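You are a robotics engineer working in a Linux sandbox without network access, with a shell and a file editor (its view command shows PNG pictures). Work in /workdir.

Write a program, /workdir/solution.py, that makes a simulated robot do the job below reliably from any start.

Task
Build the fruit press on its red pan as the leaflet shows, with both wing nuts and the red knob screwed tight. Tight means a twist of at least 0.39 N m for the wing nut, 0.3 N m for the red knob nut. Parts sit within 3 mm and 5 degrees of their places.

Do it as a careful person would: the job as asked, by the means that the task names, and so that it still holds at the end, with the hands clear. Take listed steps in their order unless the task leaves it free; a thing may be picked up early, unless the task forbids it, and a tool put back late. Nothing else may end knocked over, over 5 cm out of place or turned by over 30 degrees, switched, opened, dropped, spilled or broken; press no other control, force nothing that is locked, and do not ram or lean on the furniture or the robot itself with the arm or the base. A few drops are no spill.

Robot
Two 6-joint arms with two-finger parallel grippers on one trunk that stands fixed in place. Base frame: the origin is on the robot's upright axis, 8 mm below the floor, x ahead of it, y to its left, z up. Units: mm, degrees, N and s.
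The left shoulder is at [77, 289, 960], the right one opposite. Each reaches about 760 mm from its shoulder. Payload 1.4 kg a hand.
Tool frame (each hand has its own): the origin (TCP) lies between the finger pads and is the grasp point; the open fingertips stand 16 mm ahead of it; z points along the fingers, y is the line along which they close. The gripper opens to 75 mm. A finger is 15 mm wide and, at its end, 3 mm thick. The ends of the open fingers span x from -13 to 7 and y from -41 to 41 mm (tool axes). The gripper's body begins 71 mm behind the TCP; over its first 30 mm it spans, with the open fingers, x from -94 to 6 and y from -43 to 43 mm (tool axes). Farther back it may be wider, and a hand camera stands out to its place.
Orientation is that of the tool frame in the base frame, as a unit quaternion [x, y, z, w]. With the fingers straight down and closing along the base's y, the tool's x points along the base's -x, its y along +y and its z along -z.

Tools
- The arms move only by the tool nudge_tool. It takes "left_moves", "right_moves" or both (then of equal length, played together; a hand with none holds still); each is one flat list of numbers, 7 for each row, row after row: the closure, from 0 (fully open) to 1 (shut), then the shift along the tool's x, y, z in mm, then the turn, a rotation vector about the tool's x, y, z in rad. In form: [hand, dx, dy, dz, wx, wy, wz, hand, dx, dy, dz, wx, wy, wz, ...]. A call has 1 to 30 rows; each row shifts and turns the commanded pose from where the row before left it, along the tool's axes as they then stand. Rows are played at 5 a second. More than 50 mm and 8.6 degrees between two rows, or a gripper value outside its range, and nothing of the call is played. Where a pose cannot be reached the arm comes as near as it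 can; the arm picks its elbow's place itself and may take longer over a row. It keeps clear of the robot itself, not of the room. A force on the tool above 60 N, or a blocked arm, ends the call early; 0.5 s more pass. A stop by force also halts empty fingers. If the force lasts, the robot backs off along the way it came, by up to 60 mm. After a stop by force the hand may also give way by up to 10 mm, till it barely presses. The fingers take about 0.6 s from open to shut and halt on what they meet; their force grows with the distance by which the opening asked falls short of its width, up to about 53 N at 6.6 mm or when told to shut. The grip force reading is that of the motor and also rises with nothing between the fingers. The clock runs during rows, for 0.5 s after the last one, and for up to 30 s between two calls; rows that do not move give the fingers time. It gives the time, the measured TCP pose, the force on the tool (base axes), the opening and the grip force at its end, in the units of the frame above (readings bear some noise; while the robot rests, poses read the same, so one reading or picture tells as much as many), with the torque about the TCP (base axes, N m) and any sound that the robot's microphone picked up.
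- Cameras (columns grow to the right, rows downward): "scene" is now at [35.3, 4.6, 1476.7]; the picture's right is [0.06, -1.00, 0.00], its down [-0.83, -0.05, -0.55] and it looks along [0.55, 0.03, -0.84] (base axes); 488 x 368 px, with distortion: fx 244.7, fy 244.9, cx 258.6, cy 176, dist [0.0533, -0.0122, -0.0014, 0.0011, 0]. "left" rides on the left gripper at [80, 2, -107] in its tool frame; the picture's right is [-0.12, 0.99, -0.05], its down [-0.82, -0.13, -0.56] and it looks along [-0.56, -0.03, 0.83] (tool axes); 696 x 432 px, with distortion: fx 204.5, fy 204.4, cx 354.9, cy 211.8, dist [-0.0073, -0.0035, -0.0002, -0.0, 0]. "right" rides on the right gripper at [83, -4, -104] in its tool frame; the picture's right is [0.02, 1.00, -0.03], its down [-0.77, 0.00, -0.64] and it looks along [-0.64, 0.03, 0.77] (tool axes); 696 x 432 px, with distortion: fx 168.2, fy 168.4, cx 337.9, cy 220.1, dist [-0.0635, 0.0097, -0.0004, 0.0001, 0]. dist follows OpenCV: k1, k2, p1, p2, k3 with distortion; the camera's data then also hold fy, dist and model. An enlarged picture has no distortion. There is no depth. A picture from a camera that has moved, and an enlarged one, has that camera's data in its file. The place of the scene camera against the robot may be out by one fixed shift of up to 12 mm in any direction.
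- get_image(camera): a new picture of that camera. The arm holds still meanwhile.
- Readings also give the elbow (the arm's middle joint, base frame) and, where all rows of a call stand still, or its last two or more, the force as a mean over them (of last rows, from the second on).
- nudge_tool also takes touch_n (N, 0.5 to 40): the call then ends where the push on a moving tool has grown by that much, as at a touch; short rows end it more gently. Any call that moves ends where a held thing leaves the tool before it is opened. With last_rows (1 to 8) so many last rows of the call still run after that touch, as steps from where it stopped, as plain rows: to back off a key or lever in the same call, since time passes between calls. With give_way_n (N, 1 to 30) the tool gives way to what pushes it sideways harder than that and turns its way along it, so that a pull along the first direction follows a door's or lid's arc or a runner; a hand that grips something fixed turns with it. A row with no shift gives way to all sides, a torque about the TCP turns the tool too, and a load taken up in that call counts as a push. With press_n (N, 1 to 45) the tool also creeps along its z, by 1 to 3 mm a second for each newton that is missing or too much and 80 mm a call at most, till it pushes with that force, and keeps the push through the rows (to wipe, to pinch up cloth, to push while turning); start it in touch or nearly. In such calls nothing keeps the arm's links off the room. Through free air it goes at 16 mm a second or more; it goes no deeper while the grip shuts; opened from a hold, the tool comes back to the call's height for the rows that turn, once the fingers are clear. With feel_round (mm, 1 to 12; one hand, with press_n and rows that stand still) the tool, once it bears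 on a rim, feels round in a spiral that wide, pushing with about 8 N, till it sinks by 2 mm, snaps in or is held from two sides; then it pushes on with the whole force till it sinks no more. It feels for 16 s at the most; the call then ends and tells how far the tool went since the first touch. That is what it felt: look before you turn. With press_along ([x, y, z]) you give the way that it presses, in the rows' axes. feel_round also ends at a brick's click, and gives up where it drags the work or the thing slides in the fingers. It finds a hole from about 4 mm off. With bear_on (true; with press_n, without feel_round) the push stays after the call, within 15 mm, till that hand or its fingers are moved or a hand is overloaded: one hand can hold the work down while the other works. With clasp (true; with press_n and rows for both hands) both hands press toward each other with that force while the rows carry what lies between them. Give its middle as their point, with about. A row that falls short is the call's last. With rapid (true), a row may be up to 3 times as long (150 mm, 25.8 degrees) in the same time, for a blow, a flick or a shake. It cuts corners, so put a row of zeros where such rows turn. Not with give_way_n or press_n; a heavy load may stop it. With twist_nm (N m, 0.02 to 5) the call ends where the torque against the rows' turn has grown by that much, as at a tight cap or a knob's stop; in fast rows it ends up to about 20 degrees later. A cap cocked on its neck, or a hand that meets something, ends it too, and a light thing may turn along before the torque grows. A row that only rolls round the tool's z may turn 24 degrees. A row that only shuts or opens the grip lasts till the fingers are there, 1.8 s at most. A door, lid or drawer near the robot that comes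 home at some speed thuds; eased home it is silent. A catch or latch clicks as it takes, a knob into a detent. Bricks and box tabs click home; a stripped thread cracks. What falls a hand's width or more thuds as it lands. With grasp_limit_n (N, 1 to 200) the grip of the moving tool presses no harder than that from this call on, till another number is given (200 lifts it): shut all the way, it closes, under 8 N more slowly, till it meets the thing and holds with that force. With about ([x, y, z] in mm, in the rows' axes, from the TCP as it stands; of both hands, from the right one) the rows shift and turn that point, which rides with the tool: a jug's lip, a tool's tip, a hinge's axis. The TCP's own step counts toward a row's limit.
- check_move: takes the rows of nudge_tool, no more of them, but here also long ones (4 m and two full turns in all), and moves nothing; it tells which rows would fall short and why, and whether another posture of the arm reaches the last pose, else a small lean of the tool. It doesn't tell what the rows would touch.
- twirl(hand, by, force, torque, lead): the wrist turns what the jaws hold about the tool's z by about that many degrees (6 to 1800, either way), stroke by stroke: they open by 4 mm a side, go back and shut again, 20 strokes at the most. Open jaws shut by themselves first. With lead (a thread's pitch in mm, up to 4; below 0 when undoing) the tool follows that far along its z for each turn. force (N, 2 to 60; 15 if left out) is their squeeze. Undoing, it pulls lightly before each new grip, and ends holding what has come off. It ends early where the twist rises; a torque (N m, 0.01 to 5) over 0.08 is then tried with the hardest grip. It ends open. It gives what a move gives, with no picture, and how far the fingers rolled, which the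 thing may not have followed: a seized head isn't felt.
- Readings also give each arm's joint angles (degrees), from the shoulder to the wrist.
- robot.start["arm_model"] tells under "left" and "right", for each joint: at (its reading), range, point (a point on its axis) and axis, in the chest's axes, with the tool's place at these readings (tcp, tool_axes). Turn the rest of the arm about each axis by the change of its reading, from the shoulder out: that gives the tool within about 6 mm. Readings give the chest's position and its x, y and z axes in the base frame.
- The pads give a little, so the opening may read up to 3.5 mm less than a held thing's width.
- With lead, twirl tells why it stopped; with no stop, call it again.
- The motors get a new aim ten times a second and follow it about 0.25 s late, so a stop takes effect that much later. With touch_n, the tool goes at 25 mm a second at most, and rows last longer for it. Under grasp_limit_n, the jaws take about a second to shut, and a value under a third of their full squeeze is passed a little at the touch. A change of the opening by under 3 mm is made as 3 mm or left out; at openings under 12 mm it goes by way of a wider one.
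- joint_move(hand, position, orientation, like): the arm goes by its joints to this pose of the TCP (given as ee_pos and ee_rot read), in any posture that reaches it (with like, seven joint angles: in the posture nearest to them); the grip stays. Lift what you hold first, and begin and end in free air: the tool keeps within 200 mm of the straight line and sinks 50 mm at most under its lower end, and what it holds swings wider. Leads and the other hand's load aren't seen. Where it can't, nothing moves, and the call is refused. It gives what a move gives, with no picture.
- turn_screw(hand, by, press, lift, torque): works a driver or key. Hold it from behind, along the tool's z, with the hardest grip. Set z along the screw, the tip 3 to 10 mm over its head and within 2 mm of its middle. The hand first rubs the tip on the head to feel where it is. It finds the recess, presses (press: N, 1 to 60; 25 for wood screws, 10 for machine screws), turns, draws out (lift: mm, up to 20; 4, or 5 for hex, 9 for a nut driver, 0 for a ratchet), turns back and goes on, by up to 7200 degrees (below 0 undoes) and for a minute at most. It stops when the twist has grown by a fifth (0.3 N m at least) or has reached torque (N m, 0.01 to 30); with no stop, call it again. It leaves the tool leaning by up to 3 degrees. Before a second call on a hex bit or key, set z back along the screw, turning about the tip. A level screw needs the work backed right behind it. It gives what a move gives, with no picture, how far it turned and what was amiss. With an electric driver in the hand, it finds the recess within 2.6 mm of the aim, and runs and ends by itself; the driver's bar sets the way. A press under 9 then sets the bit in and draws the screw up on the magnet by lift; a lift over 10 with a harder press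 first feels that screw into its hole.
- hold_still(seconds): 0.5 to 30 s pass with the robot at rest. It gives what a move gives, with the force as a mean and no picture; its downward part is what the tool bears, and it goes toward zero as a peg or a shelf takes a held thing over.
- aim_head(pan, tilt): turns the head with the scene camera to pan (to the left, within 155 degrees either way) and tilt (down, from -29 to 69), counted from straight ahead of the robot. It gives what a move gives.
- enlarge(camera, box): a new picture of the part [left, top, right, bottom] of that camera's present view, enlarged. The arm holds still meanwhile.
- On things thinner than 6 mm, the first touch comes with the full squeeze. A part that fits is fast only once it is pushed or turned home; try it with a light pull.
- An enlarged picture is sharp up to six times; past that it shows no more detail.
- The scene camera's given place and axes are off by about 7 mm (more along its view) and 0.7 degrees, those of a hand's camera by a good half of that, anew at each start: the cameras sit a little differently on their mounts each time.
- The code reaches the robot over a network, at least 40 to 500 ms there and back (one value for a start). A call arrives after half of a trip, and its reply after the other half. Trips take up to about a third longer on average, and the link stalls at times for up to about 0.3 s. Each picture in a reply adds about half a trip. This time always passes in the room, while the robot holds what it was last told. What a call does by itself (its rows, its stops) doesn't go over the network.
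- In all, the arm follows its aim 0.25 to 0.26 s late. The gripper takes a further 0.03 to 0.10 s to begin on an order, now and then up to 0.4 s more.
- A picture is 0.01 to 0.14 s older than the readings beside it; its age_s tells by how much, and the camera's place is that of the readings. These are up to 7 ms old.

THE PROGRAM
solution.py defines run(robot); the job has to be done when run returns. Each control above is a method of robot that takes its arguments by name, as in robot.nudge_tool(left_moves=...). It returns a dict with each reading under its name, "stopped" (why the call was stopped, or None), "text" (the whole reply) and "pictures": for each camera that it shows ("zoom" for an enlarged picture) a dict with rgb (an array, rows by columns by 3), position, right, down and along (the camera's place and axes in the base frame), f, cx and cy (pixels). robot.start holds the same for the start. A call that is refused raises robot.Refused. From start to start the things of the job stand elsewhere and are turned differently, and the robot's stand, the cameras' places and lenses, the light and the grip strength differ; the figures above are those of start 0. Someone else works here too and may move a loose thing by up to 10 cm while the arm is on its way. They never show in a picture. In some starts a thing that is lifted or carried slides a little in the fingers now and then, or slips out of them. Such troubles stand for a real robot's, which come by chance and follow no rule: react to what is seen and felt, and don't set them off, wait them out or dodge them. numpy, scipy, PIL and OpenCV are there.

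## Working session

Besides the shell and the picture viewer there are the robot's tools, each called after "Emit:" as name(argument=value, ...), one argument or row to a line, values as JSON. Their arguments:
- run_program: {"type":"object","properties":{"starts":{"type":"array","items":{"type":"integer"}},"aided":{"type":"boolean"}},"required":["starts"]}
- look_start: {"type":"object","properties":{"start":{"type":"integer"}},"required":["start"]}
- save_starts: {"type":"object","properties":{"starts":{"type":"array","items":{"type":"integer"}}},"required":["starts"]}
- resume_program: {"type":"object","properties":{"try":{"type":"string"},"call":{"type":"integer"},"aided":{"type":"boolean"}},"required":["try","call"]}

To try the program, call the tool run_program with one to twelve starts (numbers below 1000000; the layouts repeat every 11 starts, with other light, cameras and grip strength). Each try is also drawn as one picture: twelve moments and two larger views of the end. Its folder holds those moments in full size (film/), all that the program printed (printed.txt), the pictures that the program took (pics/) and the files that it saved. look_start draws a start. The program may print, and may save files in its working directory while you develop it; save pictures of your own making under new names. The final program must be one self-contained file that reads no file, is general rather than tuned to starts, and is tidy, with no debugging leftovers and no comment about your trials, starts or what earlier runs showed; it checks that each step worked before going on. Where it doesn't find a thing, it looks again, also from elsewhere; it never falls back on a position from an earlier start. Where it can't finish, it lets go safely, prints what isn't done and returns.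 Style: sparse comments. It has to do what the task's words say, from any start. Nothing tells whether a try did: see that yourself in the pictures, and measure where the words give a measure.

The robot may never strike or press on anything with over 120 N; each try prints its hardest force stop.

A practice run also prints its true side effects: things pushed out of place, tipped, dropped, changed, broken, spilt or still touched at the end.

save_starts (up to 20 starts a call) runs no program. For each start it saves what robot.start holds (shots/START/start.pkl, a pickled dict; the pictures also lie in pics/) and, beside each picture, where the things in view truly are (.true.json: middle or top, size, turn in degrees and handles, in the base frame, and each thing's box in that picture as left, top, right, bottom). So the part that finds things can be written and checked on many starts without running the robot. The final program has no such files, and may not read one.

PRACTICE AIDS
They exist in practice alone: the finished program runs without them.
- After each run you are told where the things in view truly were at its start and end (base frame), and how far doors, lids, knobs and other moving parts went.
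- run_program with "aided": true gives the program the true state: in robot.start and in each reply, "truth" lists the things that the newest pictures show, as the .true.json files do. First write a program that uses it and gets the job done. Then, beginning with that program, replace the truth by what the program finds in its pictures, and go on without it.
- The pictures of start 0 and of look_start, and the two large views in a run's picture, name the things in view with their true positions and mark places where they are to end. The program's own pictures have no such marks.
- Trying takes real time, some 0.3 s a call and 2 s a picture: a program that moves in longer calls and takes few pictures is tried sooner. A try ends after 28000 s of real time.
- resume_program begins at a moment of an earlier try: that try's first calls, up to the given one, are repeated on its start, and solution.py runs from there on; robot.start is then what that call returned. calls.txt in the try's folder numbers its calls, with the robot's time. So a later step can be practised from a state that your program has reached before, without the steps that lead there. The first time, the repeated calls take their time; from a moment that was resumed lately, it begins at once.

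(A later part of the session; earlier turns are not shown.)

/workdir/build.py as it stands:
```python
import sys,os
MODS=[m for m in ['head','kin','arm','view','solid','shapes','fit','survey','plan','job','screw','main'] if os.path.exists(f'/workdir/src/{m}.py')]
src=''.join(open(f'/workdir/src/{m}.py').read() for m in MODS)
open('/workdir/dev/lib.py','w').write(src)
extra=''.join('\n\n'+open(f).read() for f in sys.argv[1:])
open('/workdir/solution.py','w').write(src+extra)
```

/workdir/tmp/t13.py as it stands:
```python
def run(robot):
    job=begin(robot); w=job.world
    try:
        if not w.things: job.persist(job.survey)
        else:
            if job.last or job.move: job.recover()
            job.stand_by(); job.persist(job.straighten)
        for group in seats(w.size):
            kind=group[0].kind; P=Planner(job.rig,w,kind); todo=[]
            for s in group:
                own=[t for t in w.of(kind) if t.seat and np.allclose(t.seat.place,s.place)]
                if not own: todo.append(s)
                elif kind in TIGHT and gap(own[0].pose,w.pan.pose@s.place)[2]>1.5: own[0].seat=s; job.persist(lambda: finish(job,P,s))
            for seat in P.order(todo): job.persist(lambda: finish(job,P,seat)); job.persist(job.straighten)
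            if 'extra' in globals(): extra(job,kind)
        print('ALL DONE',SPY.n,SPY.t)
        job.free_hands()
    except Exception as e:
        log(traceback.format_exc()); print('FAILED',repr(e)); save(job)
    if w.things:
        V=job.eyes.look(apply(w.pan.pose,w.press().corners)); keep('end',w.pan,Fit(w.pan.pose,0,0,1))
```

Emit:
resume_program(
  try="040_start33",
  call=629,
  aided=true,
)

```text
start 33: the program ran to its end; ended at 2038 s after 361 calls; force stops 0; side effects: none; picture: runs/041_start33/film.png
truly, at the start (base frame, mm): press pan middle [570.0, 83.0, 839.0], turned -96.0 degrees; foot ring middle [574.0, 381.0, 762.0], turned -129.0 degrees; oak stave middle [499.0, -147.0, 800.0], turned -137.0 degrees; oak stave middle [573.0, -178.0, 800.0], turned -81.0 degrees; oak stave middle [472.0, -121.0, 800.0], turned 86.0 degrees; oak stave middle [688.0, -291.0, 795.0], turned 127.0 degrees; oak stave middle [663.0, -112.0, 795.0], turned 3.0 degrees; oak stave middle [727.0, -131.0, 795.0], turned -101.0 degrees; oak stave middle [772.0, -175.0, 795.0], turned 62.0 degrees; oak stave middle [678.0, -192.0, 795.0], turned 173.0 degrees; long sleeve middle [522.0, -255.0, 783.0], turned 155.0 degrees; short sleeve middle [468.0, -259.0, 774.0], turned -105.0 degrees; long sleeve middle [487.0, -203.0, 783.0], turned -140.0 degrees; short sleeve middle [477.0, -321.0, 774.0], turned -8.0 degrees; top hoop middle [414.0, 365.0, 762.0], turned -92.0 degrees; press plate middle [408.0, -158.0, 815.0], turned 114.0 degrees
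truly, at the end (base frame, mm): press pan middle [570.0, 83.0, 839.0], turned -96.0 degrees; foot ring middle [579.0, 82.0, 773.0], turned -96.0 degrees; oak stave middle [613.0, 41.0, 815.0], turned -141.0 degrees; oak stave middle [586.0, 134.0, 815.0], turned -7.0 degrees; oak stave middle [631.0, 76.0, 815.0], turned 84.0 degrees; oak stave middle [620.0, 114.0, 815.0], turned 129.0 degrees; oak stave middle [573.0, 30.0, 815.0], turned -6.0 degrees; oak stave middle [528.0, 87.0, 815.0], turned -96.0 degrees; oak stave middle [547.0, 123.0, 815.0], turned 39.0 degrees; oak stave middle [538.0, 49.0, 815.0], turned 129.0 degrees; long sleeve middle [588.0, 169.0, 807.0], turned -61.0 degrees; short sleeve middle [589.0, 170.0, 875.0], turned -125.0 degrees; long sleeve middle [569.0, -7.0, 807.0], turned -68.0 degrees; short sleeve middle [569.0, -6.0, 875.0], turned -4.0 degrees; top hoop middle [579.0, 82.0, 845.0], turned -96.0 degrees; press plate middle [580.0, 82.0, 827.0], turned 163.0 degrees
state 629 0.0007066702639237921
ALL DONE 987 2030.9
```

```bash
cd /workdir && grep -E "PROBE|THREADED|sink|MOVE|SEATED|SHAKEN|TROUBLE" runs/041_start33/log.txt | cut -c1-170
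```

```text
 632     0  1028 MOVE short sleeve [ 472.  -320.2  751.5] right direct cost 3.1 tilt 45 w 17.4 short 0.0
 646  1332  1057 PROBE 13 0
 651  1347  1070     sink 64.7 [-1.2  1.3 -1.7] [-0.4  0.7 -0.1] 16.6
 654  1353  1076     THREADED False 14.0 [-0.3  7.2 65.4] [ 1.4 -6.8 62.7] [-0.1 -0.3 66.5]
 655  1355  1078     sink 82.7 [-0.5 -0.6  0.4] [ 0.4  0.  -1.7] 16.6
 658  1355  1084 PROBE 0 13
 663  1369  1096     sink 64.7 [-0.5  1.   0.8] [ 0.4  0.9 -0.1] 16.6
 666  1375  1105     THREADED False 9.8 [-1.1  8.5 64.4] [ 0.2 -1.2 61.9] [ 0.   0.5 64.9]
 667  1378  1107     sink 82.7 [ 0.8 -1.5  1.5] [-0.4 -1.2 -0.3] 16.6
 677  1398  1142     SHAKEN
 677  1398  1142     sink 64.7 [ 1.7 -1.  -3.1] [0.2 0.6 1.2] 16.6
 680  1404  1157     THREADED True 4.2 [-2.4  2.2 64.9] [-0.9 -1.6 65. ] [-1.6  0.8 66.5]
 682  1412  1175     SHAKEN
 682  1412  1175     sink 31.6 [ 1.4 -1.5 -0.1] [ 0.2 -0.7 -1.4] 16.6
 683  1414  1181     sink -1.5 [ 0.8 -1.1 -2.3] [-0.9 -0.4  0.4] 16.6
 688  1418  1191   SEATED short sleeve q0.65 s2.6 [ 0.1  1.  -0.6][0.2 0.  0. ]
 693  1428  1203 MOVE short sleeve [ 463.1 -258.5  751.5] left direct cost 4.4 tilt 53 w 17.4 short 0.0
 718  1484  1252     sink 64.7 [-0.1  0.1  2.3] [ 0.8  0.2 -1. ] 16.5
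 721  1490  1267     THREADED True 3.3 [ 1.4  2.4 61.3] [-0.6 -0.2 64. ] [ 0.8  1.1 63.4]
 722  1492  1270     sink 31.6 [-1.1 -1.4 -0. ] [ 0.3  0.  -1.1] 16.5
 723  1494  1274     sink -1.5 [-0.5 -1.5 -0.6] [1.3 0.5 0.5] 16.5
 728  1498  1282   SEATED short sleeve q0.61 s2.7 [-0.7  0.3 -0.5][ 0.   0.8 -0. ]
 733  1508  1295 MOVE beam [375.4  52.4 759.4] left direct cost 2.3 tilt 45 w 11.0 short 0.0
 755  1557  1355     sink 21.5 [-0.2 -0.1 -0.6] [-1.   1.  -3.2] 10.2
 756  1559  1358     sink -1.5 [-0.5 -0.1 -1.7] [ 0.4 -0.1 -2.7] 10.2
 761  1563  1368   SEATED beam q0.59 s2.7 [-0.2  0.7 -1.4][ 0.1  0.  -0.1]
 766  1574  1381 MOVE nut [303.9 135.9 750.7] left direct cost 3.9 tilt 45 w 41.9 short 0.0
 785  1616  1422     sink 7.5 [ 1.1 -0.9 -3. ] [-0.1  0.9 -0.1] 41.8
 788  1623  1440     THREADED True 2.4 [-1.1  1.3  3.7] [-2.2 -0.8  3.5] [-1.3  0.8  3.7]
 789  1624  1444     sink 5.0 [ 1.  -0.9  1.4] [ 0.  -0.5  3.2] 41.8
 794  1628  1455   SEATED nut q0.61 s2.3 [-0.2  1.5  3.3][ 0.5  0.2 -0.6]
 799  1640  1475 MOVE nut [315.6  -6.  750.2] left STAGE cost 0.0 tilt 0 w 18.7 short 0.0
 816  1682  1510     sink -2.5 [ 0.3  0.4 -1.5] [ 1.9 -2.1  0.1] 17.8
 818  1686  1513 MOVE nut [432.   18.  747.1] left direct cost 3.4 tilt 30 w 41.9 short 0.0
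 837  1723  1551     sink 7.5 [-0.3  0.1 -0.2] [ 1.  -0.1  0.2] 41.8
 840  1729  1570     THREADED True 3.9 [0.4 1.8 7.9] [-0.2 -2.   7.9] [ 0.4 -0.1  7.1]
 841  1730  1575     sink 5.0 [ 0.  -0.2  1. ] [ 5.9 -2.2  1.8] 41.8
 846  1734  1586   SEATED nut q0.65 s2.9 [0.  0.1 3.4][ 0.8 -0.3  0.2]
 851  1745  1599 MOVE handle [ 385.6 -288.2  751.3] left direct cost 4.5 tilt 45 w 8.2 short 0.0
 874  1798  1643     sink 13.6 [ 0.   0.8 -1.4] [ 0.9 -0.3 -1. ] 7.0
 876  1804  1668     SHAKEN
 876  1804  1668     sink -1.5 [ -4.2   0.1 -10.7] [0.2 0.6 2.4] 7.0
 881  1814  1710     SHAKEN
 881  1814  1710     sink -1.5 [-1.1 -0.7  0.5] [ 0.5 -1.4 -0.2] 7.0
 886  1818  1721   SEATED handle q0.59 s2.5 [ 0.4  0.2 -1. ][-0.3  0.2 -0.1]
 891  1829  1734 MOVE knob [308.6  42.9 751.4] left direct cost 1.4 tilt 45 w 29.4 short 0.0
 907  1860  1763 PROBE 0 0
 912  1878  1806     SHAKEN
 912  1878  1806     sink -1.7 [ 1.8 -0.8 -8.8] [ 0.5 -0.6  1.8] 28.8
 915  1884  1834     THREADED True 4.1 [0.2 1.1 6.6] [-2.4 -2.   7.3] [-1.7 -0.8  7. ]
 916  1887  1843     sink 19.3 [0.3 0.6 8.3] [ 0.  -0.6 -1.2] 29.0
 919  1887  1852 PROBE 3.5 0
 925  1906  1896     SHAKEN
 925  1906  1896     sink -1.7 [ -2.5   1.1 -11.8] [1.3 0.6 3.4] 28.8
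 928  1912  1923     THREADED False 10.8 [5.9 3.  9.8] [-2.3 -4.  10. ] [ 2.4 -3.9  9.6]
 929  1915  1929     sink 19.3 [0.2 0.5 1.5] [-0.6  0.  -0.7] 28.8
 932  1915  1934 PROBE -3.5 0
 935  1928  1967     SHAKEN
 935  1928  1967     sink -1.7 [ -3.1   1.1 -11.9] [ 1.1 -0.9  1.8] 28.8
 938  1935  1995     THREADED False 10.8 [ 6.8  2.9 10.3] [-1.7 -3.8  7.5] [-0.1 -2.3  7.2]
 939  1937  2005     sink 19.3 [-1.4  2.3  8.1] [-2.6  0.2 -1. ] 28.8
 942  1937  2011 PROBE 0 3.5
 948  1956  2050     SHAKEN
 948  1956  2050     sink -1.7 [ -3.2   1.6 -13.1] [ 0.6 -0.6  0. ] 28.8
 951  1963  2069     THREADED False 7.8 [6.6 5.3 9.8] [0.2 0.8 8.1] [ 3.6 -0.2  4.2]
 952  1965  2076     sink 19.3 [-1.2 -1.3 -1.1] [-1.7  0.9  0.3] 28.8
 955  1965  2082 PROBE 0 0
 958  1978  2118     SHAKEN
 958  1978  2118     sink -1.7 [ 1.3  0.5 -8.8] [-0.5  0.3  1.6] 28.8
 961  1985  2147     THREADED True 3.7 [0.9 0.8 7. ] [-2.2 -1.3  7.5] [-1.3 -0.4  7.1]
 962  1987  2155     sink 19.3 [ 0.2 -0.3 10.9] [-0.6 -0.5 -1. ] 28.8
 974  2010  2213     SHAKEN
 974  2010  2213     sink -1.7 [-0.2 -0.9 -9.1] [1.2 0.1 2.1] 29.0
 977  2017  2240     THREADED True 3.8 [1.9 1.3 7. ] [-1.4 -0.7  7.7] [-0.   0.5  7.1]
 982  2021  2250   SEATED knob q0.53 s2.8 [-0.1  0.2  7.4][-0.   0.1  0. ]
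```

```bash
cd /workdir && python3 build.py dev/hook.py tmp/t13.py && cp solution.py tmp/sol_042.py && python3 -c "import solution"
```

```text
(no output)
```

Emit:
run_program(
  starts=[34,35,37,38],
  aided=true,
)

```text
start 34: the program ran to its end; ended at 1657 s after 791 calls; force stops 0; side effects: none; picture: runs/042_start34/film.png
truly, at the start (base frame, mm): press pan middle [388.0, -153.0, 843.0], turned -96.0 degrees; foot ring middle [273.0, 156.0, 763.0], turned 109.0 degrees; oak stave middle [315.0, -414.0, 802.0], turned 111.0 degrees; oak stave middle [347.0, -454.0, 802.0], turned 88.0 degrees; oak stave middle [375.0, -408.0, 802.0], turned -84.0 degrees; oak stave middle [473.0, -420.0, 797.0], turned 176.0 degrees; oak stave middle [505.0, -385.0, 797.0], turned -22.0 degrees; oak stave middle [489.0, -494.0, 797.0], turned -38.0 degrees; oak stave middle [561.0, -546.0, 797.0], turned 179.0 degrees; oak stave middle [399.0, -572.0, 802.0], turned 88.0 degrees; long sleeve middle [268.0, -537.0, 785.0], turned -71.0 degrees; short sleeve middle [273.0, -384.0, 776.0], turned 15.0 degrees; long sleeve middle [270.0, -469.0, 785.0], turned -151.0 degrees; short sleeve middle [283.0, -568.0, 776.0], turned -139.0 degrees; top hoop middle [433.0, 137.0, 763.0], turned -67.0 degrees; press plate middle [207.0, -411.0, 818.0], turned 163.0 degrees
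truly, at the end (base frame, mm): press pan middle [387.0, -152.0, 843.0], turned -97.0 degrees; foot ring middle [396.0, -153.0, 775.0], turned 84.0 degrees; oak stave middle [451.0, -158.0, 819.0], turned -96.0 degrees; oak stave middle [430.0, -195.0, 819.0], turned -141.0 degrees; oak stave middle [403.0, -99.0, 819.0], turned -6.0 degrees; oak stave middle [438.0, -119.0, 819.0], turned 129.0 degrees; oak stave middle [391.0, -207.0, 819.0], turned 174.0 degrees; oak stave middle [343.0, -147.0, 819.0], turned 84.0 degrees; oak stave middle [363.0, -110.0, 819.0], turned -141.0 degrees; oak stave middle [354.0, -187.0, 819.0], turned -51.0 degrees; short sleeve middle [407.0, -62.0, 880.0], turned 26.0 degrees; long sleeve middle [407.0, -62.0, 810.0], turned -16.0 degrees; short sleeve middle [386.0, -244.0, 880.0], turned 149.0 degrees; top hoop middle [396.0, -153.0, 850.0], turned -96.0 degrees; press plate middle [395.0, -153.0, 831.0], turned 146.0 degrees; screw beam middle [396.0, -153.0, 948.0], turned 83.0 degrees
397 a handle has been moved
The nut is tight at 0.69 N m.
733 the fingers have missed the nut
755 the arm fell short or touched something
782 the arm fell short or touched something
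783 the arm fell short or touched something
784 the arm fell short or touched something
785 the arm fell short or touched something
FAILED RuntimeError('too many troubles')

start 35: the program ran to its end; ended at 1934 s after 999 calls; force stops 0; side effects: none; picture: runs/042_start35/film.png
truly, at the start (base frame, mm): press pan middle [496.0, -108.0, 824.0], turned -77.0 degrees; foot ring middle [344.0, 139.0, 746.0], turned 85.0 degrees; oak stave middle [543.0, -373.0, 784.0], turned -70.0 degrees; oak stave middle [422.0, -390.0, 784.0], turned 102.0 degrees; oak stave middle [478.0, -370.0, 784.0], turned 29.0 degrees; oak stave middle [500.0, -514.0, 784.0], turned 85.0 degrees; oak stave middle [655.0, -417.0, 779.0], turned 28.0 degrees; oak stave middle [639.0, -356.0, 779.0], turned 123.0 degrees; oak stave middle [644.0, -535.0, 779.0], turned 29.0 degrees; oak stave middle [674.0, -484.0, 779.0], turned 143.0 degrees; long sleeve middle [442.0, -355.0, 768.0], turned -18.0 degrees; short sleeve middle [492.0, -421.0, 758.0], turned 5.0 degrees; long sleeve middle [431.0, -312.0, 768.0], turned 76.0 degrees; short sleeve middle [458.0, -520.0, 758.0], turned 92.0 degrees; top hoop middle [517.0, 145.0, 746.0], turned 74.0 degrees; press plate middle [365.0, -344.0, 800.0], turned -75.0 degrees
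truly, at the end (base frame, mm): press pan middle [491.0, -107.0, 824.0], turned -80.0 degrees; foot ring middle [500.0, -106.0, 758.0], turned 100.0 degrees; oak stave middle [530.0, -63.0, 800.0], turned -35.0 degrees; oak stave middle [552.0, -97.0, 800.0], turned 100.0 degrees; oak stave middle [508.0, -157.0, 800.0], turned -170.0 degrees; oak stave middle [543.0, -136.0, 800.0], turned -126.0 degrees; oak stave middle [469.0, -149.0, 800.0], turned -35.0 degrees; oak stave middle [491.0, -53.0, 800.0], turned -170.0 degrees; oak stave middle [456.0, -75.0, 800.0], turned 55.0 degrees; oak stave middle [448.0, -115.0, 800.0], turned -80.0 degrees; long sleeve middle [484.0, -16.0, 791.0], turned -117.0 degrees; short sleeve middle [484.0, -16.0, 860.0], turned 46.0 degrees; long sleeve middle [515.0, -194.0, 791.0], turned 101.0 degrees; short sleeve middle [515.0, -194.0, 860.0], turned 56.0 degrees; top hoop middle [500.0, -105.0, 830.0], turned 100.0 degrees; press plate middle [499.0, -104.0, 812.0], turned -56.0 degrees
436 a hoop has been moved
The nut is tight at 0.70 N m.
The nut is tight at 0.79 N m.
The knob is tight at 0.49 N m.
ALL DONE 996 1929.9

start 37: the program ran to its end; ended at 2411 s after 1087 calls; force stops 0; side effects: none; picture: runs/042_start37/film.png
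truly, at the start (base frame, mm): press pan middle [446.0, -61.0, 841.0], turned -89.0 degrees; foot ring middle [283.0, 207.0, 763.0], turned 96.0 degrees; oak stave middle [444.0, -282.0, 802.0], turned 95.0 degrees; oak stave middle [422.0, -335.0, 802.0], turned 99.0 degrees; oak stave middle [454.0, -396.0, 802.0], turned 95.0 degrees; oak stave middle [578.0, -409.0, 797.0], turned -60.0 degrees; oak stave middle [487.0, -403.0, 802.0], turned 117.0 degrees; oak stave middle [482.0, -326.0, 802.0], turned 80.0 degrees; oak stave middle [567.0, -345.0, 797.0], turned -55.0 degrees; oak stave middle [619.0, -358.0, 797.0], turned -83.0 degrees; long sleeve middle [388.0, -261.0, 785.0], turned 15.0 degrees; short sleeve middle [412.0, -396.0, 776.0], turned 53.0 degrees; long sleeve middle [366.0, -304.0, 785.0], turned 15.0 degrees; short sleeve middle [388.0, -450.0, 776.0], turned -96.0 degrees; top hoop middle [439.0, 200.0, 763.0], turned 94.0 degrees; press plate middle [294.0, -309.0, 817.0], turned 65.0 degrees
truly, at the end (base frame, mm): press pan middle [445.0, -61.0, 841.0], turned -90.0 degrees; foot ring middle [455.0, -61.0, 775.0], turned 90.0 degrees; oak stave middle [493.0, -99.0, 818.0], turned 45.0 degrees; oak stave middle [508.0, -61.0, 818.0], turned -90.0 degrees; oak stave middle [402.0, -62.0, 818.0], turned -89.0 degrees; oak stave middle [492.0, -24.0, 818.0], turned -44.0 degrees; oak stave middle [418.0, -100.0, 818.0], turned -45.0 degrees; oak stave middle [456.0, -115.0, 818.0], turned -180.0 degrees; oak stave middle [455.0, -8.0, 818.0], turned 0.0 degrees; oak stave middle [417.0, -25.0, 818.0], turned 45.0 degrees; long sleeve middle [454.0, 28.0, 809.0], turned 40.0 degrees; short sleeve middle [455.0, -150.0, 878.0],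 turned 93.0 degrees; long sleeve middle [455.0, -151.0, 809.0], turned -176.0 degrees; short sleeve middle [453.0, 29.0, 878.0], turned -33.0 degrees; top hoop middle [455.0, -61.0, 848.0], turned 90.0 degrees; press plate middle [455.0, -62.0, 830.0], turned 107.0 degrees
67 a nut has been moved
480 askew 1
496 a handle has been moved
The nut is tight at 0.70 N m.
The nut is tight at 1.15 N m.
The knob is tight at 0.59 N m.
ALL DONE 1084 2404.3

start 38: the program ran to its end; ended at 2453 s after 1101 calls; force stops 0; side effects: none; picture: runs/042_start38/film.png
truly, at the start (base frame, mm): press pan middle [516.0, -160.0, 826.0], turned 100.0 degrees; foot ring middle [367.0, 173.0, 744.0], turned -131.0 degrees; oak stave middle [451.0, -369.0, 784.0], turned 85.0 degrees; oak stave middle [417.0, -430.0, 784.0], turned 71.0 degrees; oak stave middle [466.0, -476.0, 784.0], turned 73.0 degrees; oak stave middle [649.0, -431.0, 780.0], turned 179.0 degrees; oak stave middle [580.0, -396.0, 780.0], turned 71.0 degrees; oak stave middle [556.0, -573.0, 780.0], turned -53.0 degrees; oak stave middle [593.0, -455.0, 780.0], turned -24.0 degrees; oak stave middle [648.0, -507.0, 780.0], turned 100.0 degrees; long sleeve middle [368.0, -302.0, 762.0], turned 171.0 degrees; short sleeve middle [394.0, -467.0, 758.0], turned -139.0 degrees; long sleeve middle [374.0, -437.0, 767.0], turned -29.0 degrees; short sleeve middle [392.0, -519.0, 758.0], turned 0.0 degrees; top hoop middle [522.0, 160.0, 744.0], turned 87.0 degrees; press plate middle [298.0, -362.0, 801.0], turned 63.0 degrees
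truly, at the end (base frame, mm): press pan middle [513.0, -159.0, 826.0], turned 98.0 degrees; foot ring middle [505.0, -161.0, 757.0], turned -82.0 degrees; oak stave middle [497.0, -107.0, 801.0], turned 8.0 degrees; oak stave middle [512.0, -215.0, 801.0], turned -173.0 degrees; oak stave middle [538.0, -117.0, 801.0], turned 143.0 degrees; oak stave middle [471.0, -205.0, 801.0], turned 143.0 degrees; oak stave middle [559.0, -153.0, 801.0], turned 98.0 degrees; oak stave middle [451.0, -168.0, 801.0], turned 98.0 degrees; oak stave middle [548.0, -194.0, 801.0], turned 52.0 degrees; oak stave middle [460.0, -128.0, 801.0], turned -127.0 degrees; long sleeve middle [517.0, -253.0, 792.0], turned 172.0 degrees; short sleeve middle [517.0, -252.0, 863.0], turned 139.0 degrees; long sleeve middle [491.0, -68.0, 792.0], turned -1.0 degrees; short sleeve middle [492.0, -68.0, 863.0], turned 36.0 degrees; top hoop middle [504.0, -160.0, 832.0], turned 98.0 degrees; press plate middle [504.0, -160.0, 813.0], turned 59.0 degrees
131 a stave has been moved
374 a short sleeve has been moved
The nut is tight at 0.64 N m.
The nut is tight at 0.73 N m.
The knob is tight at 0.56 N m.
ALL DONE 1098 2446.6
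```

```bash
cd /workdir; awk '$1>=700' runs/042_start34/log.txt | cut -c1-260 | head -120; ls runs/042_start34 | grep -E "look7|state7"
```

```text
 702  1514  2101     descended [ 0.3  0.1 -0.7][-0.1  0.1  0.1] [0.  0.2 0.8]
 703  1516  2109     shut 18.9
 704  1518  2119     swing 6 [-0.1  1.1  0.8][ 0.2 -0.1 -2.4] [ 0.3 -3.  -0.7] tw 0.34 w 18.9 G 59.3 H [-1.3  0.3  0.1]
 705  1520  2129     swing -3 [0.2 1.1 0.8][ 0.2 -0.1 -3.4] [ 0.8 -3.   0.5] tw 0.45 w 18.9 G 59.2 H [-1.3  0.4  0.1]
 706  1522  2138     swing -9 [0.6 1.1 0.7][ 0.2 -0.2 -4.2] [ 1.4 -3.7  1.8] tw 0.57 w 18.9 G 59.5 H [-1.3  0.6  0.3]
 707  1523  2146     swing -12 [0.9 1.2 0.8][ 0.2 -0.3 -4.4] [-0.4 -2.7  0.7] tw 0.65 w 18.9 G 58.4 H [-1.3  0.5  0.4]
 708  1525  2154     swing -15 [1.5 1.1 0.7][ 0.2 -0.3 -4.7] [-0.5 -1.8  0.3] tw 0.72 w 18.9 G 59.5 H [-1.6  0.7  0.5]
 708  1525  2154   STROKE F [-1.   0.1 -1. ][  0.    0.  117.3]
 709  1526  2160     swing -10 [ 1.6 -1.2  0.7][ 0.1 -0.3 -0.4] [ 0.2 -0.8  2.2] tw -0.02 w 18.9 G 58.5 H [-1.9  0.7  0.5]
 712  1528  2171     PRESS MOVED [ 386.9 -150.7  769.6] 83.2
 712  1528  2171     anchor q0.53 s0.5 [0. 0. 0.][0. 0. 0.]
 712  1528  2172   SEATED nut q0.62 s1.6 [-0.7 -0.3 -1.4][ -0.4   0.3 115.4]
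 712  1528  2172     pan [([387.0, -152.0, 843.0], -97.0)]
 712  1528  2172   BORE 0.69 held 5.1 [-1.8  0.6 -0.4][-0.1  1.3  0.6] [-2.2  0.6  0.5]
 718  1548  2216 STATE 718 
 721  1548  2221     anchor q0.56 s2.6 [-0.5  0.1  0.1][ 0.  -0.   0.2]
 721  1548  2223   ASKEW []
 721  1548  2228 MOVE nut [ 171.7 -231.4  756.6] right STAGE cost 9.3 tilt -15 w 19.5 short 0.0
 725  1566  2240     WATCH [1.6 0.4 0.2] [ 0.1 -0.3  0.8] 0.67/0.6 0.69/0.2
 727  1566  2241     standing q0.57 s0.2 [-0.5  0.6  0. ][-0.   0.  -1.2]
 728  1566  2243     standing q0.51 s1.1 [ 0.   0.2 -0.9][-0.   0.1  0.3]
 731  1575  2247     descended [-0.1  0.2  0.2][-0.2 -0.1 -0.1] [-0.5  0.   1.4]
 732  1577  2250     shut 26.5
 733  1579  2252 TROUBLE the fingers have missed the nut [75.1, 48.6] ['<lambda>', 'finish', 'fill', 'pick', 'take']
 733  1579  2252 STATE 733 to recover
 752  1586  2274     anchor q0.64 s1.1 [-0.2 -0.2 -0. ][ 0.  -0.   0.1]
 752  1586  2275     standing q0.71 s1.4 [ 0.2 -0.  -1.6][-0.2  0.1  0. ]
 752  1586  2275     standing q0.60 s1.3 [-2.4 -2.   0.1][-0.  -0.1 27.7]
 752  1586  2275     standing q0.59 s1.6 [ 0.  -0.1 -0.2][ 0.  -0.1  0.1]
 752  1586  2275 STATE 752 recovered
 752  1586  2279 MOVE nut [ 169.3 -233.   755.8] right STAGE cost 10.3 tilt -15 w 19.5 short 0.0
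 754  1612  2289   !! nudge_tool None ["right hand out of reach, approached as far as the arm can: row 21 (row 21: the arm would meet the robot's body; short by 19.0 mm and 0.0 degrees)"]
 755  1613  2290 TROUBLE the arm fell short or touched something [75.1, 42.1] ['fill', 'pick', 'approach', 'travel', 'run']
 755  1613  2290 STATE 755 to recover
 774  1620  2313     anchor q0.64 s1.1 [-0.2 -0.2 -0. ][ 0.  -0.   0.1]
 774  1620  2314     standing q0.70 s1.4 [ 0.1 -0.  -1.6][-0.2  0.1  0. ]
 774  1620  2314     standing q0.61 s1.3 [ 0. -0.  0.][ 0.  -0.1  0. ]
 774  1620  2314     standing q0.59 s1.6 [ 0.  -0.1 -0.2][-0.  -0.1  0.1]
 774  1620  2314 STATE 774 recovered
 774  1620  2319 MOVE nut [ 169.3 -233.   755.8] right STAGE cost 13.3 tilt -15 w 19.5 short 0.0
 778  1646  2331     WATCH [ 0.2 -1.  -0.7] [ 0.7 -0.1 -0.5] 0.66/0.6
 780  1646  2333     standing q0.63 s0.1 [-0.3 -0.4  0. ][-0.   0.   2.3]
 781  1646  2335     standing q0.48 s1.0 [-0.1 -0.5 -0.3][ 0.  -0.   0.8]
 782  1651  2336   !! nudge_tool None ["right hand out of reach, approached as far as the arm can: row 1 (row 1: the arm would meet the robot's body; short by 5.0 mm and 1.0 degrees)"]
 782  1651  2336 TROUBLE the arm fell short or touched something [75.1, 42.1] ['pick', 'take', 'descend', 'settle', 'run']
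 782  1651  2336 STATE 782 to recover
 783  1652  2337   !! nudge_tool None ["right hand out of reach, approached as far as the arm can: row 1 (row 1: the arm would meet the robot's body; short by 14.0 mm and 0.0 degrees)"]
 783  1652  2337 TROUBLE the arm fell short or touched something [75.1, 42.1] ['recover', 'free_hands', 'stand_by', 'withdraw', 'travel', 'run']
 783  1652  2337 STATE 783 to recover
 784  1654  2339   !! nudge_tool None ["right hand out of reach, approached as far as the arm can: row 1 (row 1: the arm would meet the robot's body; short by 13.0 mm and 0.0 degrees)"]
 784  1654  2339 TROUBLE the arm fell short or touched something [75.1, 42.1] ['recover', 'free_hands', 'stand_by', 'withdraw', 'travel', 'run']
 784  1654  2339 STATE 784 to recover
 785  1656  2340   !! nudge_tool None ["right hand out of reach, approached as far as the arm can: row 1 (row 1: the arm would meet the robot's body; short by 13.0 mm and 0.0 degrees)"]
 785  1656  2340 TROUBLE the arm fell short or touched something [75.1, 42.1] ['recover', 'free_hands', 'stand_by', 'withdraw', 'travel', 'run']
 785  1656  2340 Traceback (most recent call last):
  File "solution.py", line 2773, in run
    for seat in P.order(todo): job.persist(lambda: finish(job,P,seat)); job.persist(job.straighten)
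                               ~~~~~~~~~~~^^^^^^^^^^^^^^^^^^^^^^^^^^^^
  File "solution.py", line 2442, in persist
    self.recover()
    ~~~~~~~~~~~~^^
  File "solution.py", line 2690, in new
    fn(s, *a); return old(s, *a, **k)
                      ~~~^^^^^^^^^^^^
  File "solution.py", line 2648, in new
    r = old(s, *a, **k); fn(s, r, *a); return r
  File "solution.py", line 2420, in recover
    self.free_hands()
    ~~~~~~~~~~~~~~~^^
  File "solution.py", line 2383, in free_hands
    self.stand_by()
    ~~~~~~~~~~~~~^^
  File "solution.py", line 2152, in stand_by
    self.withdraw(across.other)
    ~~~~~~~~~~~~~^^^^^^^^^^^^^^
  File "solution.py", line 2145, in withdraw
    self.travel(arm, target)
    ~~~~~~~~~~~^^^^^^^^^^^^^
  File "solution.py", line 2141, in travel
    self.check(arm.run(rows))
               ~~~~~~~^^^^^^
  File "solution.py", line 331, in run
    raise Trouble("the arm fell short or touched something")
          ~~~~~~~^^^^^^^^^^^^^^^^^^^^^^^^^^^^^^^^^^^^^^^^^^^
  File "solution.py", line 2702, in _trouble
    if WOES > MOST_WOES: raise RuntimeError('too many troubles')
                         ^^^^^^^^^^^^^^^^^^^^^^^^^^^^^^^^^^^^^^^
RuntimeError: too many troubles
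 785  1656  2340 STATE 785 
look712_seat.pkl
look721_lean.pkl
look727_stand.pkl
look728_stand.pkl
look73_stand.pkl
look752_stand.pkl
look774_stand.pkl
look780_stand.pkl
look781_stand.pkl
look787_end.pkl
state718.pkl
state733.pkl
state752.pkl
state755.pkl
state774.pkl
state782.pkl
state783.pkl
state784.pkl
state785.pkl
```

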